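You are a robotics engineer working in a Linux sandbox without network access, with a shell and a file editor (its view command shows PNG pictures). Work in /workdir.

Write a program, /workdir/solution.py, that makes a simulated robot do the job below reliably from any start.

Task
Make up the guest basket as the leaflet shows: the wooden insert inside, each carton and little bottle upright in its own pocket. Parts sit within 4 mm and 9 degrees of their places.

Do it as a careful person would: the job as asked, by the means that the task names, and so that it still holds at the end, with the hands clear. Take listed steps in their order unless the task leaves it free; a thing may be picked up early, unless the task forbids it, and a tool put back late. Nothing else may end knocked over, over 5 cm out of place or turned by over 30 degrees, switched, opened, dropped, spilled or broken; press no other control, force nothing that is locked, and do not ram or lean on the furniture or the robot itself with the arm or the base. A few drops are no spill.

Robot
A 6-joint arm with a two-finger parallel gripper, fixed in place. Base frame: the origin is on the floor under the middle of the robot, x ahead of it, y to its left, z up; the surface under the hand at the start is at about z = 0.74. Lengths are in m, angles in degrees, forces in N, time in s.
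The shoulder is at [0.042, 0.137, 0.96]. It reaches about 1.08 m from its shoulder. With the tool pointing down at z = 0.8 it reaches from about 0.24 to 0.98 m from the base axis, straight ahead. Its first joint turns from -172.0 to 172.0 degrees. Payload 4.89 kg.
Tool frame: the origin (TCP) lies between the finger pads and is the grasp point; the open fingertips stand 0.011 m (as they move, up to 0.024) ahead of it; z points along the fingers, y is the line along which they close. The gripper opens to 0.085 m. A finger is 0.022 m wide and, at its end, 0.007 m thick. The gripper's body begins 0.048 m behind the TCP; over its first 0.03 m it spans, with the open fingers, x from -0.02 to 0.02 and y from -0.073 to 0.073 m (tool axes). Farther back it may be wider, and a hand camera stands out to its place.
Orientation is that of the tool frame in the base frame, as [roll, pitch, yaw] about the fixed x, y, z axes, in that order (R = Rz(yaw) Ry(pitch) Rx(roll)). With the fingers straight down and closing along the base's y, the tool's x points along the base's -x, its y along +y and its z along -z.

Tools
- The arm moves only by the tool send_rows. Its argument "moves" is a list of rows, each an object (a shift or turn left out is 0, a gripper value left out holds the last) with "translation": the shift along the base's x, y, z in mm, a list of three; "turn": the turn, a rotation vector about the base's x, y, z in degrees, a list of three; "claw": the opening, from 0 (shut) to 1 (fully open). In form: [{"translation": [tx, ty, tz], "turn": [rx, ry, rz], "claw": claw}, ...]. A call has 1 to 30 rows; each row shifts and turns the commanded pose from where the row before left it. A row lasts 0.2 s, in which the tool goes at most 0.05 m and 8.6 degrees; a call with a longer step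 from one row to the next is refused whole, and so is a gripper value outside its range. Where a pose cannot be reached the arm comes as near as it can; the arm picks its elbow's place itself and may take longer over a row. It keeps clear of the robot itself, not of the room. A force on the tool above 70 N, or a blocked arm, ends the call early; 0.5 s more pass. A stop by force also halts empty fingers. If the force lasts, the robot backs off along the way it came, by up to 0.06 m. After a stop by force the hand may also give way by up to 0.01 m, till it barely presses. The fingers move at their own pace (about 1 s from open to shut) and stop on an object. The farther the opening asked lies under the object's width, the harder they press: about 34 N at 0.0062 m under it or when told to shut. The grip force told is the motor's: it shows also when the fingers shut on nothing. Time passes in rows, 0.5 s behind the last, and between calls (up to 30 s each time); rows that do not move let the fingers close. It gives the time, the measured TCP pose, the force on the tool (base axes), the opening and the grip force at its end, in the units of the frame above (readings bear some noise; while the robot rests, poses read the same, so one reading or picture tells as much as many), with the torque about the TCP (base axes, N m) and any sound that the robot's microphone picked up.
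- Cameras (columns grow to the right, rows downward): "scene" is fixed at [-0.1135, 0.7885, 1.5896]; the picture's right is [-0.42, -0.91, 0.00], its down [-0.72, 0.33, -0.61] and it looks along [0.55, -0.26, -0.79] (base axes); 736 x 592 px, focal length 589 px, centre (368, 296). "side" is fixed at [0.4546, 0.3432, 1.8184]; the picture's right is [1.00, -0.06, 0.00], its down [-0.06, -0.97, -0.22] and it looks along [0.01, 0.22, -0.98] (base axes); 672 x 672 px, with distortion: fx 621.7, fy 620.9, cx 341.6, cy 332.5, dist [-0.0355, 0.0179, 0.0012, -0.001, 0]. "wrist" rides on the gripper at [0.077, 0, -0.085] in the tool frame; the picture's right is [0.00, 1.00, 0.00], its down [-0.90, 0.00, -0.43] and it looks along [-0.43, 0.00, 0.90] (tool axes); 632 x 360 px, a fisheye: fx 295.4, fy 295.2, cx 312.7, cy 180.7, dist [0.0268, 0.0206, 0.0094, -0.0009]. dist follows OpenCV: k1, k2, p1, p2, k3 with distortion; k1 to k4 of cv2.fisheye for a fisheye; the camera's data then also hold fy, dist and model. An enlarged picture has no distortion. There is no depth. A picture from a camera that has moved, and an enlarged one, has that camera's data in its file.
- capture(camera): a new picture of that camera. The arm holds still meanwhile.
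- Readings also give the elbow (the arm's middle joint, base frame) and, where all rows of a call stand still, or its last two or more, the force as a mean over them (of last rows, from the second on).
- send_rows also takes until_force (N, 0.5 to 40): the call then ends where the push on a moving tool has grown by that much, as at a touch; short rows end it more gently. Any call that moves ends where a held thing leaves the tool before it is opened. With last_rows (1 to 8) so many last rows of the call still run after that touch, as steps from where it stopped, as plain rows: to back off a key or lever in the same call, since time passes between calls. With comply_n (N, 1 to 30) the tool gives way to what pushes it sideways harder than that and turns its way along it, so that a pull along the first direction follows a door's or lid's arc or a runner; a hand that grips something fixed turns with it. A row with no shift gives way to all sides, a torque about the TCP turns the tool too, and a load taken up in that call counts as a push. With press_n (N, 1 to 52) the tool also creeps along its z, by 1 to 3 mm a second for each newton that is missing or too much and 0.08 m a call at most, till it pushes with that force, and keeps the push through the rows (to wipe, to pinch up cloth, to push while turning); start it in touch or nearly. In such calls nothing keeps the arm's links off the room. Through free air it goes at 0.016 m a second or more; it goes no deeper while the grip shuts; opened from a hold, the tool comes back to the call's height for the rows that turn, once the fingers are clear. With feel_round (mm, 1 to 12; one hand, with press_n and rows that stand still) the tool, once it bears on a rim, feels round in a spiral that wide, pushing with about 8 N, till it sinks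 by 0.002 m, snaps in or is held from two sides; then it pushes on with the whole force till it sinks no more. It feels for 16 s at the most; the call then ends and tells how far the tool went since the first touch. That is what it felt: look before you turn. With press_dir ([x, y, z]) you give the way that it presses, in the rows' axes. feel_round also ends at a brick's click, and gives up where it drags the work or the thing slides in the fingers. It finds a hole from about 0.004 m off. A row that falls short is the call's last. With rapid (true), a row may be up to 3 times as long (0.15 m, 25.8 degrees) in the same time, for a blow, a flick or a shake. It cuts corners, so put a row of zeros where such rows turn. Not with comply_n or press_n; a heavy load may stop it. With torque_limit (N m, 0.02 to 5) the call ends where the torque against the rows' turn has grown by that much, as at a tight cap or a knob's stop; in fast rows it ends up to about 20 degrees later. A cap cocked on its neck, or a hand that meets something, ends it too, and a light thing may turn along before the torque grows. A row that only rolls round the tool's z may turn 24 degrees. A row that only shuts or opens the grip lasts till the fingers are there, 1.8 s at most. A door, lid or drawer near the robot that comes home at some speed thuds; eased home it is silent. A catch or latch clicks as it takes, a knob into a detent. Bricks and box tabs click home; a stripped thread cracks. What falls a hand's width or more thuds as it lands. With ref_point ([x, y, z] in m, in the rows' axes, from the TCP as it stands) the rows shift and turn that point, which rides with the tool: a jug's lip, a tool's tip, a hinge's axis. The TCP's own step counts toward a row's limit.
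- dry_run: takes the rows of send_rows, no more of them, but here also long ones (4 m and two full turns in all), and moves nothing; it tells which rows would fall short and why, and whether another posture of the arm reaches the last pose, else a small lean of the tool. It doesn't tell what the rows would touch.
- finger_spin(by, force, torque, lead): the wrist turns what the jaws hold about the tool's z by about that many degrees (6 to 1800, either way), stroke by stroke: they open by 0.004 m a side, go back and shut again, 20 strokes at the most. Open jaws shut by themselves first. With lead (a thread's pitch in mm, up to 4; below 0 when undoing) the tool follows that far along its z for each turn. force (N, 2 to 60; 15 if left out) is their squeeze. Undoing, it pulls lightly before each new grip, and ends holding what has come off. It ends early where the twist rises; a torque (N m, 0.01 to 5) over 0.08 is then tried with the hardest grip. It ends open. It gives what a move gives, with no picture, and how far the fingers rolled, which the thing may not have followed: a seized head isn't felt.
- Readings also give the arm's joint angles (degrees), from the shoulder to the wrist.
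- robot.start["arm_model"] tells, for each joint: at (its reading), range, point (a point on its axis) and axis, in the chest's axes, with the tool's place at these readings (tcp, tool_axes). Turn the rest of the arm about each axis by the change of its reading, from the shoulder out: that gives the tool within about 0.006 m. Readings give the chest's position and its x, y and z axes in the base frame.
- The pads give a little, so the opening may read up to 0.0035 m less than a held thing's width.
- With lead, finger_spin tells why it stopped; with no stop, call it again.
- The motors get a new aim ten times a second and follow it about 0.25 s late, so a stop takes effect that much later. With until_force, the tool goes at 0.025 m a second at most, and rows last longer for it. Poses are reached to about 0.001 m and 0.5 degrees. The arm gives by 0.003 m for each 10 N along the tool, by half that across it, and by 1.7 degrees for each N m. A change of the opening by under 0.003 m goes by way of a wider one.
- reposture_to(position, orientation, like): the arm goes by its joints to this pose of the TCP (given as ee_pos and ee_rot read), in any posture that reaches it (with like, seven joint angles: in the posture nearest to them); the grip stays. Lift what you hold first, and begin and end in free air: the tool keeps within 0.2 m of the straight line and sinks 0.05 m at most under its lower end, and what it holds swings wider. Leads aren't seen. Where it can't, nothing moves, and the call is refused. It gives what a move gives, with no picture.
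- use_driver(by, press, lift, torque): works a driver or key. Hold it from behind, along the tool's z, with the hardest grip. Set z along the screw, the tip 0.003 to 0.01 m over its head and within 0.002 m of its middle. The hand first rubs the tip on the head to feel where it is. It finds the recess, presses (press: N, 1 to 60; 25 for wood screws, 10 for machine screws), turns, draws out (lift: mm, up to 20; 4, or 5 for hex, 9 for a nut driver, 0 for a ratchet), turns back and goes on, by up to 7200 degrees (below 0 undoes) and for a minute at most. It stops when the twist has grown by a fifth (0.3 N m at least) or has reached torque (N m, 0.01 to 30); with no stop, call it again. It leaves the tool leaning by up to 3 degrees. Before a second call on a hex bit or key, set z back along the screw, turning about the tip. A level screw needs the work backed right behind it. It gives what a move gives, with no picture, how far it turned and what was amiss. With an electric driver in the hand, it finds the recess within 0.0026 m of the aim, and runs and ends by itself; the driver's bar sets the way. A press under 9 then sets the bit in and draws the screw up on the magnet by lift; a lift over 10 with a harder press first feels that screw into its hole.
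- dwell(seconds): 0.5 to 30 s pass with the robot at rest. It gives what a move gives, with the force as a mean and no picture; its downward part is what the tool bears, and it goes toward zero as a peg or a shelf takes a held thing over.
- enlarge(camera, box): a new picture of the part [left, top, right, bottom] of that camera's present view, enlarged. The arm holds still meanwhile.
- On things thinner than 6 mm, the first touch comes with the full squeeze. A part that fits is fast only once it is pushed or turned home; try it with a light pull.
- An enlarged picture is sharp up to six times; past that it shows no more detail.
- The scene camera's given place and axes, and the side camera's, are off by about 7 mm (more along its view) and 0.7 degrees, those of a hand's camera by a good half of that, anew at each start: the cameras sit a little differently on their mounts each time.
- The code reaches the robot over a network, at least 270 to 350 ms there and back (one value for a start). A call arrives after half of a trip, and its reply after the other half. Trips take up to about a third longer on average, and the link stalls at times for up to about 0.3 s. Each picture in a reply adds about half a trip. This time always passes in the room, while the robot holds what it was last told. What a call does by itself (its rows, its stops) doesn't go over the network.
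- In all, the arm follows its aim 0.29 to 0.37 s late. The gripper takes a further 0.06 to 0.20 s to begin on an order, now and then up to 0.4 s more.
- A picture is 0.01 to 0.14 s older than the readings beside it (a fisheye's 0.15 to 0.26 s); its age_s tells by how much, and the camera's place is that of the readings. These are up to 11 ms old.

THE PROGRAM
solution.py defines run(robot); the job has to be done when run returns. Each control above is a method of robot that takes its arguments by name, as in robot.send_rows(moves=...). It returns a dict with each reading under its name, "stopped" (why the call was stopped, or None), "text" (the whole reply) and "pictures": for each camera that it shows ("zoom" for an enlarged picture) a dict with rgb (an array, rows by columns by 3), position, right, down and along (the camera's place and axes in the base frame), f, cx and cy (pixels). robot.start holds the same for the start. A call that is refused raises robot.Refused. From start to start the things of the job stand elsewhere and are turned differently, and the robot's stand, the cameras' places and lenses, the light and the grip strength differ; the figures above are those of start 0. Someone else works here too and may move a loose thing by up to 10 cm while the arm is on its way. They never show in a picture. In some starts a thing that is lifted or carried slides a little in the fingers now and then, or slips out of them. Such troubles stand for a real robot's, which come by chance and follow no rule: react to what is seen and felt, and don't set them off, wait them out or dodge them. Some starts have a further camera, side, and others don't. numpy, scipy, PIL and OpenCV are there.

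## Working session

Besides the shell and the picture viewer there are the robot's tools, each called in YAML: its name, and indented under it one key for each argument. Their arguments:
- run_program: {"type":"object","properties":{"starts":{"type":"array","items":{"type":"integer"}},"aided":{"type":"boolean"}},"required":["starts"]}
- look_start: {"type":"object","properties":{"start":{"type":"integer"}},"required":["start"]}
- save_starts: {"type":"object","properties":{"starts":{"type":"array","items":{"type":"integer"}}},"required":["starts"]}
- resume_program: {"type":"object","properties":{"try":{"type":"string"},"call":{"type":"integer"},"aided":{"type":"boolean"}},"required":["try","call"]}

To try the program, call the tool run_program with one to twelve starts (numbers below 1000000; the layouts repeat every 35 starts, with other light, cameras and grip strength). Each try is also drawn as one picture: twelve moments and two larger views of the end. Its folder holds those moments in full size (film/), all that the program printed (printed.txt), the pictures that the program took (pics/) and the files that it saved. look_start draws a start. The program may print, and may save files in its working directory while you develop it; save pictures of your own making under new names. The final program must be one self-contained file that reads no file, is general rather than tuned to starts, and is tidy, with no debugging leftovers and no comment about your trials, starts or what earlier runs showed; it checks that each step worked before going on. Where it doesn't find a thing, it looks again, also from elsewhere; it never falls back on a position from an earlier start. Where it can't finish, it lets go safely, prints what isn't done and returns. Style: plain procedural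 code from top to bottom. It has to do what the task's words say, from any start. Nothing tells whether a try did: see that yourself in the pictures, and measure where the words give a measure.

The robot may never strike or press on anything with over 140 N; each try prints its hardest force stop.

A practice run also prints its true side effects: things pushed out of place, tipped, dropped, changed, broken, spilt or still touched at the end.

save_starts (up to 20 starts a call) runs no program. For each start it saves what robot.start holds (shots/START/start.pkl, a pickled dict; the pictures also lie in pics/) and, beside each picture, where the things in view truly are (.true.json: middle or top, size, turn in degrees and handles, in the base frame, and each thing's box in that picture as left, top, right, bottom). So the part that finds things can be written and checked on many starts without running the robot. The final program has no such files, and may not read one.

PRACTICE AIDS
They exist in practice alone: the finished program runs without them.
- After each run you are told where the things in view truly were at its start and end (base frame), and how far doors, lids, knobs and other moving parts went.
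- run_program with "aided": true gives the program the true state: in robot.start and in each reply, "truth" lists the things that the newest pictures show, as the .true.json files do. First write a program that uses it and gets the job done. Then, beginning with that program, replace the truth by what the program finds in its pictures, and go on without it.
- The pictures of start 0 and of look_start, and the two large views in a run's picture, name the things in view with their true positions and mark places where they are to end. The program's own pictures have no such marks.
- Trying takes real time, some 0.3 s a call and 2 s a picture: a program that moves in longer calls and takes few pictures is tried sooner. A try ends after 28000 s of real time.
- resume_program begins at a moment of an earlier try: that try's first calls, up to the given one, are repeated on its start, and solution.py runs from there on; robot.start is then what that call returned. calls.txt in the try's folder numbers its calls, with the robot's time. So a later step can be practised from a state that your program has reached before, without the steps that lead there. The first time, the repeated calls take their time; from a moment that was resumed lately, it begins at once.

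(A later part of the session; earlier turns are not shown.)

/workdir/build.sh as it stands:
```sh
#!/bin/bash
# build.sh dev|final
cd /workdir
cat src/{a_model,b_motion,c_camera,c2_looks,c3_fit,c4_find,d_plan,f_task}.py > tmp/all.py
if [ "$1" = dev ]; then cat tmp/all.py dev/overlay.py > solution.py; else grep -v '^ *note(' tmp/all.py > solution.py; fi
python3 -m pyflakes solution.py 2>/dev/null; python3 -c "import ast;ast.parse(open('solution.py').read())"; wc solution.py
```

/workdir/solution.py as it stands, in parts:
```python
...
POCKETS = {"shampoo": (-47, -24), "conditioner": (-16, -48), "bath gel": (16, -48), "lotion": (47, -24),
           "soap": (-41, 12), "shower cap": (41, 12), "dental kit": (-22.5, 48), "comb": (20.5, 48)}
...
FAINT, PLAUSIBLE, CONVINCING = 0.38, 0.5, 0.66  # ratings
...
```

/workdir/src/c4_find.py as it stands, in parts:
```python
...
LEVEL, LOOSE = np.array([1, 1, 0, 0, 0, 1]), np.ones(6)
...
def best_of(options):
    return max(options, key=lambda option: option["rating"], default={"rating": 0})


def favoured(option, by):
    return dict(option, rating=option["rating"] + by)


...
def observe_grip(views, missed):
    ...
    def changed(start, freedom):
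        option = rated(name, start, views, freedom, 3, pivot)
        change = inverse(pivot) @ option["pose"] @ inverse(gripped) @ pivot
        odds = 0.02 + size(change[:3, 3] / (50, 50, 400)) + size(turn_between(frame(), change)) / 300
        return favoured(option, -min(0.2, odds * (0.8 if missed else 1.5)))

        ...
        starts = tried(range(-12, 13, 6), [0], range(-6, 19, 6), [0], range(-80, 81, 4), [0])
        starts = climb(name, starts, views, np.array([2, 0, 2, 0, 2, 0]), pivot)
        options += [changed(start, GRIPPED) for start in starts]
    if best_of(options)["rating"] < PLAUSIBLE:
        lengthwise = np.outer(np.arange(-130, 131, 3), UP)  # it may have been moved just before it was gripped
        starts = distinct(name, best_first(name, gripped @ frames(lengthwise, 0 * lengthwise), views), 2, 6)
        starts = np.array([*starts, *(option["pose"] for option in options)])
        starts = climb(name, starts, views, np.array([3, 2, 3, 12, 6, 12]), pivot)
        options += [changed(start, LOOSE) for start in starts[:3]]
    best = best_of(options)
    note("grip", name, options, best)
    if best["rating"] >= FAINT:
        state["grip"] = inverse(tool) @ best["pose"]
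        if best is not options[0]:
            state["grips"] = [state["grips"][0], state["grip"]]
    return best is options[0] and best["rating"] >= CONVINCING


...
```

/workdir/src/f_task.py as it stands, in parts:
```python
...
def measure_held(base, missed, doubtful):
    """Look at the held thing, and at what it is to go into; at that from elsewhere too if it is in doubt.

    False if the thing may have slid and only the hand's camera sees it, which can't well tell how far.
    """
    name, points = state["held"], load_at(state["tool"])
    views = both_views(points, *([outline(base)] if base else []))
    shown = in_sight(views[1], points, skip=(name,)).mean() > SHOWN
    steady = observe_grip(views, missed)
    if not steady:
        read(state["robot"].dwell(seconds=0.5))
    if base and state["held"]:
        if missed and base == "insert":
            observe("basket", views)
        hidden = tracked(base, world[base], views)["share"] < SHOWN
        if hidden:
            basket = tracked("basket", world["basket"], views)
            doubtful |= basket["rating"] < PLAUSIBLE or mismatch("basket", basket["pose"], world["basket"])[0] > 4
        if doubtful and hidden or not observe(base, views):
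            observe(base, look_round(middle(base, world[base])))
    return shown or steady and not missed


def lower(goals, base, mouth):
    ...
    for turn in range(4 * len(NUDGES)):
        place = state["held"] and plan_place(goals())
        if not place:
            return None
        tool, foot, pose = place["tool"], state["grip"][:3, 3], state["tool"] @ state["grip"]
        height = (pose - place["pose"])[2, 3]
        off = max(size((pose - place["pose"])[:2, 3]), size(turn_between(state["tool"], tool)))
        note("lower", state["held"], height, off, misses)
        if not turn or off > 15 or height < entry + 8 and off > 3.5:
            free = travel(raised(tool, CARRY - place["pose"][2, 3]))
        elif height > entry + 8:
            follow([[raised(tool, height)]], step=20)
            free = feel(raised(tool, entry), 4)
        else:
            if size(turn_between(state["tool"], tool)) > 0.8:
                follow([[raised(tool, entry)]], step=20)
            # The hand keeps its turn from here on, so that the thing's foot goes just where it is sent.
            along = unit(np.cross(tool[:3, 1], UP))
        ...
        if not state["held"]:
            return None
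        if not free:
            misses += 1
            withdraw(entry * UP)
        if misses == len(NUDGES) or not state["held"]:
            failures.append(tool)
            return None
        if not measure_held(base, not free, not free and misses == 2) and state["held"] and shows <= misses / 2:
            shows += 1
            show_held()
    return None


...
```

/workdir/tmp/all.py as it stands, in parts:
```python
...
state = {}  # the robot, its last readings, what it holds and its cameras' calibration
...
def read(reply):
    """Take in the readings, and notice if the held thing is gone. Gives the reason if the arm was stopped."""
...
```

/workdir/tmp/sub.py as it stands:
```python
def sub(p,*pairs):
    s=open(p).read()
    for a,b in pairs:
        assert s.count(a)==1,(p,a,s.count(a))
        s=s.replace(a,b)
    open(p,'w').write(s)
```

```bash
cd /workdir && export OMP_NUM_THREADS=1 OPENBLAS_NUM_THREADS=1 && python3 - <<'E'
exec(open('tmp/sub.py').read())
sub('src/c4_find.py',('''        options += [changed(start, LOOSE) for start in starts[:3]]
''','''        options += [changed(start, LOOSE) for start in starts[:3]]
    options.append(favoured(changed(best_of(options)["pose"], LOOSE), -0.05))  # held by a corner, it may twist
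'''))
sub('src/f_task.py',('''        if not turn or off > 15 or height < entry + 8 and off > 3.5:
''','''        if not turn or off > 3.5:
'''),('''and shows <= misses / 2:''','''and shows < misses + 2:'''),
('''        read(state["robot"].dwell(seconds=0.5))
''','''        read(state["robot"].dwell(seconds=0.5))  # a fresh reading tells whether it is still in the hand
'''))
E
./build.sh dev; awk 'length>120' tmp/all.py | grep -v "note("
```

```text
 1832 11251 88657 solution.py
```

run_program:
  starts: [45,86,103,68,52,51,57,1003,1005,1008,1009,1007]
  aided: true

```text
start 45: the program ran to its end; ended at 535 s after 275 calls; force stops 0; side effects: none; picture: runs/027_start45/film.png
truly, at the start (base frame, m): guest basket middle [0.397, 0.441, 0.784], turned -139.0 degrees; wooden insert middle [0.307, 0.694, 0.773], turned 32.0 degrees; guest soap carton middle [0.536, 0.556, 0.766], turned 42.0 degrees; shower cap carton middle [0.574, 0.495, 0.776], turned -68.0 degrees; dental kit carton middle [0.536, 0.254, 0.748], turned 45.0 degrees; comb carton middle [0.67, 0.325, 0.748], turned 61.0 degrees; guest shampoo miniature middle [0.259, 0.547, 0.767], turned -49.0 degrees; guest conditioner miniature middle [0.053, 0.698, 0.767], turned 113.0 degrees; guest bath gel miniature middle [0.254, 0.868, 0.767], turned 31.0 degrees; guest lotion miniature middle [0.198, 0.581, 0.767], turned 157.0 degrees
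truly, at the end (base frame, m): guest basket middle [0.396, 0.441, 0.784], turned -139.0 degrees; wooden insert middle [0.397, 0.442, 0.778], turned 40.0 degrees; guest soap carton middle [0.358, 0.424, 0.775], turned 40.0 degrees; shower cap carton middle [0.421, 0.477, 0.785], turned -140.0 degrees; dental kit carton middle [0.349, 0.464, 0.845], turned -140.0 degrees; comb carton middle [0.381, 0.492, 0.845], turned -140.0 degrees; guest shampoo miniature middle [0.376, 0.394, 0.776], turned -45.0 degrees; guest conditioner miniature middle [0.415, 0.395, 0.776], turned 65.0 degrees; guest bath gel miniature middle [0.441, 0.416, 0.776], turned -1.0 degrees; guest lotion miniature middle [0.448, 0.454, 0.776], turned 138.0 degrees
The guest basket is made up.

start 86: the program ran to its end; ended at 461 s after 242 calls; force stops 0; side effects: none; picture: runs/027_start86/film.png
truly, at the start (base frame, m): guest basket middle [0.609, 0.583, 0.784], turned 43.0 degrees; wooden insert middle [0.433, 0.863, 0.773], turned 31.0 degrees; guest soap carton middle [0.793, 0.448, 0.766], turned -121.0 degrees; shower cap carton middle [0.886, 0.445, 0.776], turned 70.0 degrees; dental kit carton middle [0.646, 0.288, 0.748], turned 71.0 degrees; comb carton middle [0.739, 0.384, 0.748], turned 41.0 degrees; guest shampoo miniature middle [0.32, 0.727, 0.767], turned -137.0 degrees; guest conditioner miniature middle [0.228, 0.858, 0.767], turned 159.0 degrees; guest bath gel miniature middle [0.412, 0.596, 0.767], turned -102.0 degrees; guest lotion miniature middle [0.451, 0.648, 0.767], turned 65.0 degrees
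truly, at the end (base frame, m): guest basket middle [0.61, 0.583, 0.784], turned 42.0 degrees; wooden insert middle [0.609, 0.582, 0.778], turned 42.0 degrees; guest soap carton middle [0.57, 0.564, 0.775], turned -138.0 degrees; shower cap carton middle [0.631, 0.618, 0.785], turned 42.0 degrees; dental kit carton middle [0.56, 0.602, 0.845], turned -138.0 degrees; comb carton middle [0.592, 0.631, 0.845], turned 42.0 degrees; guest shampoo miniature middle [0.589, 0.533, 0.776], turned -134.0 degrees; guest conditioner miniature middle [0.629, 0.535, 0.776], turned 107.0 degrees; guest bath gel miniature middle [0.653, 0.556, 0.776], turned -104.0 degrees; guest lotion miniature middle [0.659, 0.596, 0.776], turned 57.0 degrees
The guest basket is made up.

start 103: the program ran to its end; ended at 665 s after 319 calls; force stops 0; side effects: none; picture: runs/027_start103/film.png
truly, at the start (base frame, m): guest basket middle [0.573, 0.56, 0.784], turned -41.0 degrees; wooden insert middle [0.378, 0.955, 0.773], turned -143.0 degrees; guest soap carton middle [0.908, 0.321, 0.766], turned 113.0 degrees; shower cap carton middle [0.703, 0.685, 0.776], turned -117.0 degrees; dental kit carton middle [0.642, 0.273, 0.748], turned 31.0 degrees; comb carton middle [0.747, 0.37, 0.748], turned 71.0 degrees; guest shampoo miniature middle [0.336, 0.579, 0.767], turned -128.0 degrees; guest conditioner miniature middle [0.38, 0.642, 0.767], turned 47.0 degrees; guest bath gel miniature middle [0.158, 0.72, 0.767], turned 172.0 degrees; guest lotion miniature middle [0.282, 0.546, 0.767], turned -52.0 degrees
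truly, at the end (base frame, m): guest basket middle [0.573, 0.56, 0.784], turned -41.0 degrees; wooden insert middle [0.573, 0.56, 0.778], turned -42.0 degrees; guest soap carton middle [0.551, 0.596, 0.775], turned 138.0 degrees; shower cap carton middle [0.612, 0.542, 0.785], turned 138.0 degrees; dental kit carton middle [0.589, 0.611, 0.845], turned -42.0 degrees; comb carton middle [0.62, 0.583, 0.845], turned -42.0 degrees; guest shampoo miniature middle [0.523, 0.574, 0.776], turned 167.0 degrees; guest conditioner miniature middle [0.529, 0.536, 0.776], turned -171.0 degrees; guest bath gel miniature middle [0.553, 0.514, 0.776], turned 83.0 degrees; guest lotion miniature middle [0.592, 0.511, 0.776], turned -112.0 degrees
The guest basket is made up.

start 68: the program ran to its end; ended at 520 s after 260 calls; force stops 0; side effects: none; picture: runs/027_start68/film.png
truly, at the start (base frame, m): guest basket middle [0.573, 0.56, 0.784], turned -41.0 degrees; wooden insert middle [0.377, 0.955, 0.773], turned -143.0 degrees; guest soap carton middle [0.908, 0.322, 0.766], turned 113.0 degrees; shower cap carton middle [0.703, 0.685, 0.776], turned -117.0 degrees; dental kit carton middle [0.642, 0.274, 0.748], turned 31.0 degrees; comb carton middle [0.747, 0.371, 0.748], turned 71.0 degrees; guest shampoo miniature middle [0.336, 0.579, 0.767], turned -128.0 degrees; guest conditioner miniature middle [0.38, 0.643, 0.767], turned 47.0 degrees; guest bath gel miniature middle [0.158, 0.72, 0.767], turned 172.0 degrees; guest lotion miniature middle [0.282, 0.546, 0.767], turned -52.0 degrees
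truly, at the end (base frame, m): guest basket middle [0.573, 0.56, 0.784], turned -41.0 degrees; wooden insert middle [0.573, 0.561, 0.778], turned -41.0 degrees; guest soap carton middle [0.551, 0.596, 0.775], turned 139.0 degrees; shower cap carton middle [0.612, 0.542, 0.785], turned 139.0 degrees; dental kit carton middle [0.588, 0.611, 0.845], turned -41.0 degrees; comb carton middle [0.62, 0.583, 0.845], turned -40.0 degrees; guest shampoo miniature middle [0.522, 0.574, 0.776], turned -83.0 degrees; guest conditioner miniature middle [0.529, 0.535, 0.776], turned 68.0 degrees; guest bath gel miniature middle [0.553, 0.514, 0.776], turned 82.0 degrees; guest lotion miniature middle [0.592, 0.512, 0.776], turned -113.0 degrees
The guest basket is made up.

start 52: the program ran to its end; ended at 567 s after 276 calls; force stops 0; side effects: none; picture: runs/027_start52/film.png
truly, at the start (base frame, m): guest basket middle [0.551, 0.542, 0.784], turned -45.0 degrees; wooden insert middle [0.128, 0.782, 0.773], turned 60.0 degrees; guest soap carton middle [0.604, 0.726, 0.766], turned -71.0 degrees; shower cap carton middle [0.829, 0.476, 0.776], turned 36.0 degrees; dental kit carton middle [0.614, 0.255, 0.748], turned 72.0 degrees; comb carton middle [0.719, 0.341, 0.748], turned 41.0 degrees; guest shampoo miniature middle [0.442, 0.679, 0.767], turned -64.0 degrees; guest conditioner miniature middle [0.377, 0.775, 0.767], turned -29.0 degrees; guest bath gel miniature middle [0.461, 0.379, 0.767], turned 55.0 degrees; guest lotion miniature middle [0.321, 0.61, 0.767], turned 53.0 degrees
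truly, at the end (base frame, m): guest basket middle [0.551, 0.542, 0.784], turned -45.0 degrees; wooden insert middle [0.551, 0.542, 0.778], turned -45.0 degrees; guest soap carton middle [0.53, 0.579, 0.775], turned -45.0 degrees; shower cap carton middle [0.588, 0.521, 0.785], turned -45.0 degrees; dental kit carton middle [0.569, 0.592, 0.845], turned -45.0 degrees; comb carton middle [0.598, 0.562, 0.845], turned -45.0 degrees; guest shampoo miniature middle [0.5, 0.559, 0.776], turned -70.0 degrees; guest conditioner miniature middle [0.505, 0.52, 0.776], turned -25.0 degrees; guest bath gel miniature middle [0.528, 0.497, 0.776], turned 11.0 degrees; guest lotion miniature middle [0.567, 0.492, 0.776], turned -21.0 degrees
The guest basket is made up.

start 51: the program ran to its end; ended at 534 s after 262 calls; force stops 0; side effects: none; picture: runs/027_start51/film.png
truly, at the start (base frame, m): guest basket middle [0.609, 0.583, 0.784], turned 43.0 degrees; wooden insert middle [0.433, 0.863, 0.773], turned 31.0 degrees; guest soap carton middle [0.793, 0.448, 0.766], turned -121.0 degrees; shower cap carton middle [0.886, 0.445, 0.776], turned 70.0 degrees; dental kit carton middle [0.646, 0.288, 0.748], turned 71.0 degrees; comb carton middle [0.739, 0.384, 0.748], turned 41.0 degrees; guest shampoo miniature middle [0.32, 0.727, 0.767], turned -137.0 degrees; guest conditioner miniature middle [0.228, 0.858, 0.767], turned 159.0 degrees; guest bath gel miniature middle [0.412, 0.596, 0.767], turned -102.0 degrees; guest lotion miniature middle [0.451, 0.648, 0.767], turned 65.0 degrees
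truly, at the end (base frame, m): guest basket middle [0.609, 0.583, 0.784], turned 43.0 degrees; wooden insert middle [0.607, 0.585, 0.778], turned 42.0 degrees; guest soap carton middle [0.568, 0.566, 0.775], turned -138.0 degrees; shower cap carton middle [0.629, 0.62, 0.785], turned 42.0 degrees; dental kit carton middle [0.558, 0.604, 0.845], turned -137.0 degrees; comb carton middle [0.589, 0.633, 0.845], turned 42.0 degrees; guest shampoo miniature middle [0.587, 0.535, 0.776], turned -136.0 degrees; guest conditioner miniature middle [0.627, 0.539, 0.776], turned 120.0 degrees; guest bath gel miniature middle [0.65, 0.56, 0.776], turned -84.0 degrees; guest lotion miniature middle [0.657, 0.599, 0.776], turned 63.0 degrees
The guest basket is made up.

start 57: the program ran to its end; ended at 632 s after 289 calls; force stops 0; side effects: none; picture: runs/027_start57/film.png
truly, at the start (base frame, m): guest basket middle [0.698, 0.098, 0.784], turned -92.0 degrees; wooden insert middle [0.705, 0.321, 0.773], turned -89.0 degrees; guest soap carton middle [0.909, -0.122, 0.766], turned -26.0 degrees; shower cap carton middle [0.798, -0.162, 0.776], turned 43.0 degrees; dental kit carton middle [0.472, -0.147, 0.748], turned -34.0 degrees; comb carton middle [0.627, -0.171, 0.748], turned 32.0 degrees; guest shampoo miniature middle [0.466, 0.419, 0.767], turned 8.0 degrees; guest conditioner miniature middle [0.577, 0.469, 0.767], turned 92.0 degrees; guest bath gel miniature middle [0.468, 0.493, 0.767], turned -134.0 degrees; guest lotion miniature middle [0.521, 0.137, 0.767], turned 108.0 degrees
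truly, at the end (base frame, m): guest basket middle [0.698, 0.098, 0.784], turned -92.0 degrees; wooden insert middle [0.698, 0.098, 0.778], turned -92.0 degrees; guest soap carton middle [0.712, 0.139, 0.775], turned -92.0 degrees; shower cap carton middle [0.709, 0.057, 0.785], turned -92.0 degrees; dental kit carton middle [0.747, 0.12, 0.845], turned -92.0 degrees; comb carton middle [0.746, 0.077, 0.845], turned -92.0 degrees; guest shampoo miniature middle [0.677, 0.145, 0.776], turned 18.0 degrees; guest conditioner miniature middle [0.651, 0.117, 0.776], turned 90.0 degrees; guest bath gel miniature middle [0.65, 0.084, 0.776], turned 106.0 degrees; guest lotion miniature middle [0.672, 0.052, 0.776], turned 57.0 degrees; leaflet middle [0.95, 0.192, 0.873], turned -90.0 degrees
The guest basket is made up.

start 1003: the program ran to its end; ended at 529 s after 277 calls; force stops 0; side effects: none; picture: runs/027_start1003/film.png
truly, at the start (base frame, m): guest basket middle [0.515, 0.566, 0.784], turned -50.0 degrees; wooden insert middle [0.371, 0.781, 0.773], turned 146.0 degrees; guest soap carton middle [0.661, 0.643, 0.766], turned -27.0 degrees; shower cap carton middle [0.749, 0.551, 0.776], turned 173.0 degrees; dental kit carton middle [0.532, 0.238, 0.748], turned 46.0 degrees; comb carton middle [0.67, 0.338, 0.748], turned 30.0 degrees; guest shampoo miniature middle [0.183, 0.792, 0.767], turned -164.0 degrees; guest conditioner miniature middle [0.325, 0.537, 0.767], turned 172.0 degrees; guest bath gel miniature middle [0.116, 0.762, 0.767], turned -44.0 degrees; guest lotion miniature middle [0.122, 0.536, 0.767], turned 88.0 degrees
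truly, at the end (base frame, m): guest basket middle [0.515, 0.566, 0.784], turned -50.0 degrees; wooden insert middle [0.515, 0.566, 0.778], turned -51.0 degrees; guest soap carton middle [0.498, 0.605, 0.775], turned -51.0 degrees; shower cap carton middle [0.55, 0.541, 0.785], turned 129.0 degrees; dental kit carton middle [0.537, 0.613, 0.845], turned -51.0 degrees; comb carton middle [0.565, 0.58, 0.845], turned -51.0 degrees; guest shampoo miniature middle [0.467, 0.588, 0.776], turned -148.0 degrees; guest conditioner miniature middle [0.468, 0.549, 0.776], turned 167.0 degrees; guest bath gel miniature middle [0.489, 0.523, 0.776], turned -5.0 degrees; guest lotion miniature middle [0.526, 0.514, 0.776], turned -1.0 degrees; leaflet middle [0.77, 0.771, 0.873], turned -46.0 degrees
The guest basket is made up.

start 1005: the program ran to its end; ended at 796 s after 390 calls; force stops 0; side effects: none; picture: runs/027_start1005/film.png
truly, at the start (base frame, m): guest basket middle [0.476, 0.608, 0.784], turned -47.0 degrees; wooden insert middle [0.307, 0.796, 0.773], turned 115.0 degrees; guest soap carton middle [0.472, 0.299, 0.766], turned -59.0 degrees; shower cap carton middle [0.412, 0.441, 0.776], turned -94.0 degrees; dental kit carton middle [0.58, 0.339, 0.748], turned 40.0 degrees; comb carton middle [0.641, 0.401, 0.748], turned 52.0 degrees; guest shampoo miniature middle [0.359, 0.486, 0.767], turned 135.0 degrees; guest conditioner miniature middle [0.332, 0.424, 0.767], turned -133.0 degrees; guest bath gel miniature middle [0.112, 0.686, 0.767], turned -100.0 degrees; guest lotion miniature middle [0.113, 0.825, 0.767], turned -36.0 degrees
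truly, at the end (base frame, m): guest basket middle [0.476, 0.608, 0.784], turned -47.0 degrees; wooden insert middle [0.475, 0.609, 0.778], turned -48.0 degrees; guest soap carton middle [0.456, 0.646, 0.775], turned -48.0 degrees; shower cap carton middle [0.511, 0.586, 0.785], turned 132.0 degrees; dental kit carton middle [0.495, 0.657, 0.845], turned -48.0 degrees; comb carton middle [0.523, 0.626, 0.845], turned -48.0 degrees; guest shampoo miniature middle [0.425, 0.628, 0.776], turned 136.0 degrees; guest conditioner miniature middle [0.428, 0.588, 0.776], turned -110.0 degrees; guest bath gel miniature middle [0.451, 0.564, 0.776], turned 174.0 degrees; guest lotion miniature middle [0.488, 0.558, 0.776], turned -127.0 degrees; leaflet middle [0.563, 0.889, 0.873], turned -47.0 degrees
The guest basket is made up.

start 1008: the program ran to its end; ended at 479 s after 240 calls; force stops 0; side effects: none; picture: runs/027_start1008/film.png
truly, at the start (base frame, m): guest basket middle [0.754, -0.069, 0.784], turned 91.0 degrees; wooden insert middle [0.646, 0.205, 0.773], turned -89.0 degrees; guest soap carton middle [0.845, -0.385, 0.766], turned -49.0 degrees; shower cap carton middle [0.902, -0.312, 0.776], turned 76.0 degrees; dental kit carton middle [0.528, -0.3, 0.748], turned -11.0 degrees; comb carton middle [0.741, -0.324, 0.748], turned -4.0 degrees; guest shampoo miniature middle [0.857, 0.271, 0.767], turned -40.0 degrees; guest conditioner miniature middle [0.637, 0.326, 0.767], turned 31.0 degrees; guest bath gel miniature middle [0.53, -0.119, 0.767], turned -176.0 degrees; guest lotion miniature middle [0.497, -0.018, 0.767], turned 19.0 degrees
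truly, at the end (base frame, m): guest basket middle [0.754, -0.069, 0.784], turned 91.0 degrees; wooden insert middle [0.755, -0.069, 0.778], turned -89.0 degrees; guest soap carton middle [0.767, -0.028, 0.775], turned -89.0 degrees; shower cap carton middle [0.768, -0.109, 0.785], turned 91.0 degrees; dental kit carton middle [0.803, -0.045, 0.845], turned -89.0 degrees; comb carton middle [0.803, -0.088, 0.845], turned -88.0 degrees; guest shampoo miniature middle [0.731, -0.022, 0.776], turned -115.0 degrees; guest conditioner miniature middle [0.708, -0.053, 0.776], turned 29.0 degrees; guest bath gel miniature middle [0.709, -0.086, 0.776], turned 135.0 degrees; guest lotion miniature middle [0.732, -0.116, 0.776], turned -21.0 degrees; leaflet middle [1.025, 0.011, 0.873], turned -87.0 degrees
The guest basket is made up.

start 1009: the program ran to its end; ended at 588 s after 281 calls; force stops 0; side effects: none; picture: runs/027_start1009/film.png
truly, at the start (base frame, m): guest basket middle [0.502, 0.573, 0.784], turned -45.0 degrees; wooden insert middle [0.393, 0.798, 0.773], turned -36.0 degrees; guest soap carton middle [0.723, 0.487, 0.766], turned -80.0 degrees; shower cap carton middle [0.617, 0.69, 0.776], turned 38.0 degrees; dental kit carton middle [0.584, 0.308, 0.748], turned 48.0 degrees; comb carton middle [0.669, 0.352, 0.748], turned 35.0 degrees; guest shampoo miniature middle [0.336, 0.525, 0.767], turned 115.0 degrees; guest conditioner miniature middle [0.291, 0.625, 0.767], turned -116.0 degrees; guest bath gel miniature middle [0.129, 0.798, 0.767], turned -13.0 degrees; guest lotion miniature middle [0.274, 0.532, 0.767], turned -36.0 degrees
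truly, at the end (base frame, m): guest basket middle [0.502, 0.573, 0.784], turned -45.0 degrees; wooden insert middle [0.502, 0.573, 0.778], turned -45.0 degrees; guest soap carton middle [0.481, 0.611, 0.775], turned -45.0 degrees; shower cap carton middle [0.541, 0.552, 0.785], turned -45.0 degrees; dental kit carton middle [0.52, 0.623, 0.845], turned -45.0 degrees; comb carton middle [0.55, 0.592, 0.845], turned -45.0 degrees; guest shampoo miniature middle [0.451, 0.59, 0.776], turned 153.0 degrees; guest conditioner miniature middle [0.457, 0.55, 0.776], turned -112.0 degrees; guest bath gel miniature middle [0.48, 0.528, 0.776], turned -114.0 degrees; guest lotion miniature middle [0.518, 0.522, 0.776], turned -110.0 degrees
The guest basket is made up.

start 1007: the program ran to its end; ended at 538 s after 272 calls; force stops 0; side effects: none; picture: runs/027_start1007/film.png
truly, at the start (base frame, m): guest basket middle [0.436, 0.63, 0.784], turned 39.0 degrees; wooden insert middle [0.33, 0.932, 0.773], turned -147.0 degrees; guest soap carton middle [0.364, 0.353, 0.766], turned -95.0 degrees; shower cap carton middle [0.748, 0.362, 0.776], turned 84.0 degrees; dental kit carton middle [0.571, 0.368, 0.748], turned 36.0 degrees; comb carton middle [0.612, 0.459, 0.748], turned 60.0 degrees; guest shampoo miniature middle [0.248, 0.472, 0.767], turned -151.0 degrees; guest conditioner miniature middle [0.302, 0.717, 0.767], turned -165.0 degrees; guest bath gel miniature middle [0.175, 0.909, 0.767], turned -115.0 degrees; guest lotion miniature middle [0.247, 0.657, 0.767], turned 54.0 degrees
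truly, at the end (base frame, m): guest basket middle [0.436, 0.63, 0.784], turned 39.0 degrees; wooden insert middle [0.436, 0.629, 0.778], turned -142.0 degrees; guest soap carton middle [0.475, 0.645, 0.775], turned -142.0 degrees; shower cap carton middle [0.41, 0.596, 0.785], turned 38.0 degrees; dental kit carton middle [0.483, 0.605, 0.845], turned -142.0 degrees; comb carton middle [0.449, 0.579, 0.845], turned 38.0 degrees; guest shampoo miniature middle [0.458, 0.678, 0.776], turned -141.0 degrees; guest conditioner miniature middle [0.419, 0.677, 0.776], turned 178.0 degrees; guest bath gel miniature middle [0.394, 0.658, 0.776], turned -154.0 degrees; guest lotion miniature middle [0.384, 0.62, 0.776], turned 47.0 degrees
The guest basket is made up.
```

```bash
cd /workdir && cat tmp/digest.sh; for r in $(ls runs | grep ^027); do echo "== $r"; grep -E "!!|HEARD|STOP |NONE|take .* False|down .* (1|2)[0-9]\.[0-9]\]|<<<<<.*(measure|show|let_go)" runs/$r/log.txt | grep -v "plan .* STOP" | cut -c1-150 | head -22; done
```

```text
#!/bin/bash
for r in "$@"; do echo "== $r $(grep -h gauge runs/$r/log.txt | grep -v observe | head -1 | cut -d']' -f2- | sed 's/  */ /g' | cut -c1-50) misses: $(awk '/ plan [a-z]/{n=$0; sub(/.*plan /,"",n); n=substr(n,1,4)} / down /{if($0 !~ /True/ || $(NF-1)+0>3 || $(NF-2)+0>3) printf "%s ", n}' runs/$r/log.txt)"; grep -E '!!|<<<<<|STOP|HEARD|NONE|False opening|<search|<notice|Error' runs/$r/log.txt | grep -v 'take_stock' | grep -v 'STOP the push' | grep -v 'MOVED comb \[ *-\?[0-4]\. *-\?[0-4]\. ' | grep -v 'HEARD thud' | grep -v 'STOP stopped in row.*left the tool' | grep -v 'TRAVEL failed in lower' | sed 's/  */ /g' | cut -c1-140; done
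== 027_start1003
[344.4 180  49] down [ 2.6  0.5 21.1] True
[406.9 212  57] down [ 1.   0.  20.3] True
[516.8 269  71] !! MOVED comb [-2.  3.  0.] tilt 0 hand at [ -7.8 -15.6 122. ]
== 027_start1005
[ 57.8  23  16] STOP stopped in row 12: the held thing left the tool; the commanded pose is now the measured one [-0.2, 0.1, 0.1]
[ 57.8  23  16] !! DROPPED insert [349.1 757.3 914.2]
[ 57.8  23  16] !! TRAVEL failed in lower [485.2 616.2 913.8]
[ 87.2  38  20] STOP stopped in row 9: the held thing left the tool; the commanded pose is now the measured one [0.0, -0.7, -0.4]
[ 87.2  38  20] !! DROPPED insert [332.9 772.4 913.9]
[ 87.2  38  20] !! TRAVEL failed in lower [485.2 615.9 912.1]
[263.4 129  40] STOP stopped in row 16: the held thing left the tool; the commanded pose is now the measured one [0.1, 0.1, 0.5]
[263.4 129  40] !! DROPPED bath gel [342.7 626.2 903.7]
[263.4 129  40] HEARD  thud
[263.4 129  40] !! TRAVEL failed in lower [451.3 564.1 904.1]
[288.1 138  50] !! MOVED bath gel [  3. 101.   0.] tilt 90 hand at [14.1 10.6 44.8]
[288.1 140  50] take bath gel False opening 37.1
[446.4 219  72] STOP stopped in row 11: the held thing left the tool; the commanded pose is now the measured one [-0.5, 1.4, -0.8]
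[446.4 219  72] !! DROPPED soap [509.2 420.8 907.3]
[446.4 219  72] HEARD  thud
[446.4 219  72] !! TRAVEL failed in lower [465.3 637.5 897.8]
[524.1 257  82] STOP stopped in row 13: the held thing left the tool; the commanded pose is now the measured one [-0.2, -0.1, -0.9]
[524.1 257  82] !! DROPPED shower cap [448.6 487.  935.1]
[524.1 257  82] HEARD  thud
[524.1 257  82] !! TRAVEL failed in lower [511.2 586.4 930.6]
[693.4 341 104] !! DROPPED comb [675.  318.4 795.7]
[693.4 341 104] !! MOVED comb [ 2. -2.  0.] tilt 90 hand at [ 83.  -40.6  47.7]
== 027_start1007
[424.0 216  57] STOP stopped in row 12: the held thing left the tool; the commanded pose is now the measured one [1.3, -1.1, 0.1]
[424.0 216  57] !! DROPPED comb [576.2 478.5 894. ]
[424.0 216  57] HEARD  thud
[424.0 216  57] !! TRAVEL failed in lower [702.8 379.5 863.1]
[525.4 264  70] !! MOVED comb [3. 3. 0.] tilt 0 hand at [  4.8 -18.6 122.4]
== 027_start1008
[369.9 185  53] !! MOVED dental kit [-93. -27.   0.] tilt 90 hand at [16.1 89.6 47.8]
[369.9 187  53] take dental kit False opening 48.8
[411.1 205  58] !! SLID dental kit [ 2.8 -0.2  3. ]
[446.5 220  63] !! SLID comb [1.9 0.  1.3]
[454.9 227  65]    grip comb r 0.88 sh 0.72 (0.88) change 1.8mm 0.2deg err [-0.9  0.   2.6] tilt 3.6/3 <<<<< <measure_held #102
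== 027_start1009
[288.2 138  50] take soap False opening 66.8
[364.2 173  61] !! SHOW soap
[386.1 184  64] !! SHOW soap
[529.7 251  82] !! MOVED comb [ 86. -15.   0.] tilt 90 hand at [-37.7  54.1  51.6]
[529.7 253  83] take comb False opening 43.5
== 027_start103
[ 72.1  30  19] !! SHOW insert
[ 92.8  41  23] !! SHOW insert
[204.9  99  35] STOP stopped in row 12: the held thing left the tool; the commanded pose is now the measured one [0.5, 0.0, 0.3]
[204.9  99  35] !! DROPPED conditioner [523.3 539.9 902.1]
[204.9  99  35] HEARD  thud
[204.9  99  35] !! TRAVEL failed in lower [529.  533.8 903. ]
[471.5 226  76] !! MOVED comb [54. 10.  0.] tilt 90 hand at [-13.3 -79.6  47.7]
[555.6 268  85] take dental kit False opening 48.6
[652.4 312  95] !! MOVED comb [-2.  2.  0.] tilt 0 hand at [ -8.5 -21.  171.9]
== 027_start45
[250.3 129  33] !! SHOW lotion
[310.1 163  40] !! SHOW soap
[456.1 237  56] STOP stopped in row 10: the held thing left the tool; the commanded pose is now the measured one [0.6, 0.1, -0.2]
[456.1 237  56] !! DROPPED comb [583.5 393.1 890. ]
[456.1 237  56] HEARD  thud
[456.1 237  56] !! TRAVEL failed in lower [ 376.1  514.7 1025.1]
[496.9 252  61] !! SLID comb [-1.5 -0.6  3.7]
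[521.7 267  63] !! MOVED comb [-3. -2.  0.] tilt 0 hand at [-10.   21.5 118.1]
== 027_start51
[163.0  77  28] !! MOVED conditioner [ 3. -1.  1.] tilt 0 hand at [ 3.   0.  34.5]
[445.5 218  56] !! SLID comb [-0.8 -0.1  2.5]
[452.7 222  57] !! SLID comb [ 3.2 -0.5  1.2]
[455.6 225  58] !! SHOW comb
[488.1 240  62] !! SHOW comb
[522.8 255  65] !! MOVED comb [-2. -2.  0.] tilt 0 hand at [ 20.1 -10.3 181.2]
== 027_start52
[390.1 192  52] STOP stopped in row 9: the held thing left the tool; the commanded pose is now the measured one [0.1, -0.2, 0.4]
[390.1 192  52] !! DROPPED dental kit [536.  309.  877.2]
[390.1 192  52] !! TRAVEL failed in lower [ 556.6  580.  1029.7]
[434.9 208  57] !! SLID dental kit [-3.8  0.   5.3]
[554.7 268  72] !! MOVED comb [-4.  3. -1.] tilt 0 hand at [ -7.2 -18.1 120.5]
== 027_start57
[ 50.1  17  18] !! MOVED insert [-27.  90.   0.] tilt 0 hand at [11.9  0.7 67.4]
[ 50.1  19  18] take insert False opening 31.9
[235.8 110  38] STOP stopped in row 22: the held thing left the tool; the commanded pose is now the measured one [-0.1, 0.8, 0.2]
[235.8 110  38] !! DROPPED bath gel [645.3 135.  902.4]
[235.8 110  38] HEARD  thud
[235.8 110  38] !! TRAVEL failed in lower [649.7  84.3 902.7]
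[276.1 125  50] STOP stopped in row 11: the held thing left the tool; the commanded pose is now the measured one [0.8, -1.2, -1.1]
[276.1 125  50] !! DROPPED bath gel [646.3 301.3 872.1]
[276.1 125  50] !! TRAVEL failed in lower [628.7 338.3 859. ]
[321.9 140  64] STOP stopped in row 21: the held thing left the tool; the commanded pose is now the measured one [0.4, -0.7, -0.4]
[321.9 140  64] !! DROPPED bath gel [683.9 338.2 853.9]
[321.9 140  64] HEARD  thud
[321.9 140  64] !! TRAVEL failed in lower [684.  338.1 854.2]
[366.6 159  72] !! SLID bath gel [ 1.5 -0.1  2.6]
[619.3 281 100] !! MOVED comb [0. 4. 0.] tilt 0 hand at [-19.7  -6.2 120.6]
== 027_start68
[387.8 195  58] !! SLID shower cap [1.5 0.6 6.9]
[506.2 252  72] !! MOVED comb [-3.  2. -1.] tilt 1 hand at [-26.8 -40.4  72.5]
== 027_start86
[171.0  84  28] down [-0.5 -1.2 18.2] True
[450.9 235  59] !! MOVED comb [-2. -2.  0.] tilt 0 hand at [ 20.6 -10.5 171.5]
```

```bash
cd /workdir && awk '/plan insert/{f=1} /plan [a-z]* [a-z ]*home/{if(f&&$0!~/insert/)exit} f' runs/027_start103/log.txt | cut -c1-160 | head -36; echo; grep -E "insert|basket|gauge| down " runs/027_start51/log.txt | grep -v take_stock | cut -c1-150 | head -24; grep END runs/027_start51/log.txt; grep -h "gauge \[" runs/027*/log.txt | cut -c1-140
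```

```text
[ 23.9  13  14] plan insert home cost 2.9 tilt 30 w 19.0 32.0 at [ 6.7 15.8 68.3] back [ 0.  0. 30.]
[ 42.3  16  15]    observe insert r 0.74 sh 0.90  change 1.1mm 0.4deg err [-1.   0.2  0. ] tilt 0.0/0 <take #8
[ 47.7  19  15]    observe insert r 0.77 sh 0.97  change 0.7mm 0.0deg err [-0.4  0.4  0. ] tilt 0.0/0 <take #10
[ 55.7  22  15] take insert True opening 19.0
[ 55.7  22  15] lower insert 25.22 441.94 0
[ 61.3  25  17]    grip insert r 0.69 sh 0.91 (0.69) change 0.4mm 0.3deg err [ 0.1 -0.5  0.1] tilt 0.1/0 <measure_held #12
[ 61.3  25  17] lower insert 97.09 1.27 0
[ 67.9  29  18]    grip insert r 0.62 sh 0.91 (0.62) change 0.6mm 0.1deg err [ 0.7 -0.3  0.1] tilt 0.1/0 <measure_held #14
[ 72.1  30  19] !! SHOW insert
[ 76.5  33  20]    grip insert r 0.78 sh 0.90 (0.78) change 0.4mm 0.3deg err [ 0.2 -0.7  0.3] tilt 0.4/0 <show_held #16
[ 76.5  33  20]   shown at [277.4 709.7 919.2]
[ 76.5  33  20] lower insert 106.25 325.38 0
[ 82.3  36  21]    grip insert r 0.67 sh 0.91 (0.67) change 0.4mm 0.2deg err [-0.1 -0.2  0.7] tilt 0.3/0 <measure_held #18
[ 82.3  36  21] lower insert 95.7 2.61 0
[ 88.7  40  23]    grip insert r 0.62 sh 0.91 (0.62) change 0.6mm 0.1deg err [ 0.5 -0.8  1.1] tilt 0.2/0 <measure_held #20
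[ 92.8  41  23] !! SHOW insert
[ 97.2  44  24]    grip insert r 0.78 sh 0.91 (0.78) change 0.4mm 0.2deg err [-0.2 -0.1  0.1] tilt 0.3/0 <show_held #22
[ 97.2  44  24]   shown at [278.  709.4 921. ]
[ 97.2  44  24] lower insert 108.09 324.54 0
[103.2  47  26]    grip insert r 0.67 sh 0.91 (0.67) change 0.4mm 0.2deg err [0.3 0.2 0.4] tilt 0.3/0 <measure_held #24
[103.2  47  26] lower insert 94.43 1.73 0
[109.6  51  27]    grip insert r 0.61 sh 0.91 (0.61) change 0.6mm 0.1deg err [ 0.1 -0.6  0.2] tilt 0.3/0 <measure_held #26
[113.7  52  28] lower insert 69.18 1.08 0
[119.8  54  28] down [ 0.5  0.1 -0. ] True
[125.4  59  28]    observe insert r 0.79 sh 0.90  change 0.5mm 0.3deg err [ 0.4 -0.7  0. ] tilt 0.0/0 <let_go #28
[139.4  66  29]    observe insert r 0.82 sh 0.91  change 0.6mm 0.1deg err [-0.1 -0.4  0. ] tilt 0.0/0 <gauge #32
[139.4  66  30]    observe basket r 0.81 sh 0.75  change 0.1mm 0.0deg err [-0.1 -0.5  0. ] tilt 0.0/0 <gauge #32
[139.4  66  30] gauge [-0.5  0.1  0.2] [0.2 0.  0. ] (0.25485054285506764, 179.82646640417892)
[139.4  66  30] next shampoo True 0

[ 24.2  13  13] next insert True 0
[ 24.2  13  14] plan insert home cost 3.1 tilt 15 w 19.0 32.0 at [-3.4 10.  69.8] back [ 0.  0. 30.]
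[ 42.8  16  14]    observe insert r 0.84 sh 1.00  change 1.4mm 0.2deg err [-0.6 -0.5  0. ] tilt 0.0/0 <take #8
[ 48.1  19  15]    observe insert r 0.83 sh 0.98  change 0.3mm 0.0deg err [-0.5 -0.8  0. ] tilt 0.0/0 <take #10
[ 56.0  22  15] take insert True opening 18.8
[ 56.0  22  15] lower insert 24.4 330.52 0
[ 60.7  25  17]    grip insert r 0.88 sh 0.94 (0.88) change 0.6mm 0.2deg err [-0.5 -0.5 -1. ] tilt 0.3/0 <measure_held #12
[ 60.7  25  17]    observe basket r 0.78 sh 0.77  change 0.9mm 0.1deg err [ 0.3 -0.1  0. ] tilt 0.0/0 <measure_held #12
[ 60.7  25  17] lower insert 94.0 3.64 0
[ 65.1  28  18]    grip insert r 0.88 sh 0.94 (0.88) change 0.6mm 0.1deg err [-0.5 -0.8 -1.6] tilt 0.4/0 <measure_held #14
[ 65.1  28  19]    observe basket r 0.77 sh 0.75  change 0.3mm 0.3deg err [-0.   0.1  0. ] tilt 0.0/0 <measure_held #14
[ 65.1  28  19] lower insert 97.37 1.4 0
[ 72.0  32  20]    grip insert r 0.88 sh 0.94 (0.88) change 0.6mm 0.1deg err [-0.1 -0.7 -0.3] tilt 0.2/0 <measure_held #16
[ 72.0  32  20]    observe basket r 0.73 sh 0.76  change 0.4mm 0.1deg err [-0.1 -0.2  0. ] tilt 0.0/0 <measure_held #16
[ 72.0  32  20] lower insert 71.68 1.85 0
[ 80.3  34  20] down [-1.3  0.4 -0.4] True
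[ 86.1  39  21]    observe insert r 0.90 sh 1.00  change 1.7mm 0.1deg err [-0.7 -0.9  0. ] tilt 0.0/0 <let_go #18
[ 99.5  46  22]    observe insert r 0.86 sh 0.90  change 0.8mm 0.1deg err [-0.6 -0.   0. ] tilt 0.0/0 <gauge #22
[ 99.5  46  22]    observe basket r 0.84 sh 0.99  change 0.6mm 0.4deg err [-0.1  0.3  0. ] tilt 0.0/0 <gauge #22
[ 99.5  46  22] gauge [0.1 1.1 0.3] [0.  0.3 0. ] (1.4523741132305783, 179.7599620506721)
[125.5  58  25]    observe insert r 0.85 sh 0.68  change 0.4mm 0.0deg err [-0.2 -0.3  0. ] tilt 0.0/0 <measure_held #28
[133.2  62  26]    observe insert r 0.83 sh 0.59  change 0.2mm 0.0deg err [-0.3 -0.   0. ] tilt 0.0/0 <measure_held #30
[140.1  64  26] down [-0.4 -0.4 -0.1] True
[146.2  69  26]    observe insert r 0.85 sh 0.78  change 0.1mm 0.0deg err [-0.2  0.   0. ] tilt 0.0/0 <let_go #32
[532.5 262  68] END {'insert': [2.5, 179.6], 'shampoo': [0.5, 0.0], 'conditioner': [0.6, 0.0], 'bath gel': [1.1, 0.0], 'lotion': [0.4, 0.0], 'soap': [0.7, 0.1], 'shower cap': [1.0, 0.1], 'dental kit': [1.0, 0.1], 'comb': [0.8, 0.3]}
[ 96.7  44  21] gauge [0.2 0.  0.2] [0. 0. 0.] (0.7436471325815716, 0.4361490831245808)
[157.7  73  30] gauge [0.6 0.  0.6] [0.1 0.2 0. ] (0.656421610019428, 179.0962548864178)
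[ 92.8  43  21] gauge [0.  0.6 0.1] [0.4 0.  0. ] (0.31289795288241373, 179.35572738063715)
[ 93.0  43  20] gauge [-0.3 -1.   0.1] [0.2 0.4 0. ] (0.38774063282735977, 0.44705899440048325)
[100.1  43  26] gauge [-0.8  1.4  0.7] [0.6 0.3 0. ] (0.3682852588663649, 179.78047478602502)
[139.4  66  30] gauge [-0.5  0.1  0.2] [0.2 0.  0. ] (0.25485054285506764, 179.82646640417892)
[ 89.3  43  20] gauge [-0.4  1.   0.4] [0.3 0.4 0. ] (1.0307798398016645, 179.519254390171)
[ 99.5  46  22] gauge [0.1 1.1 0.3] [0.  0.3 0. ] (1.4523741132305783, 179.7599620506721)
[ 96.0  43  20] gauge [0.5 0.2 0.1] [0.3 0.1 0. ] (0.23118143509411856, 0.35721211018887034)
[119.5  54  28] gauge [-0.  -0.9 -0.1] [-0.2  0.4  0. ] (0.9506154491069662, 0.320263383007497)
[ 94.2  43  21] gauge [1.2 1.4 0.5] [-0.1  0.1  0. ] (0.9642873790502031, 179.4814038569488)
[ 90.9  43  20] gauge [ 0.2 -0.9  0.4] [0.1 0.2 0. ] (0.16990799787324729, 179.6997172589457)
```

```bash
cd /workdir && ./build.sh dev && cat >> solution.py <<'E'
_run2=run
def run(robot):
    global find, POCKETS, observe
    x=[t for t in robot.start['truth'] if t['name']=='guest basket'][0]['centre'][0]
    mode={40:'lotion',61:'pocket',70:'basket',44:'insert'}[round(x*100)]
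    print('mode',mode)
    _observe=observe
    if mode=='pocket': POCKETS['shampoo']=(-47,-8)
    else:
        def observe(name,views,least=CONVINCING): return name!=mode and _observe(name,views,least)
    _run2(robot)
    print('held',state['held'],'opening',state['opening'],'tool',state['tool'][:3,3])
E
```

```text
 1832 11251 88657 solution.py
```

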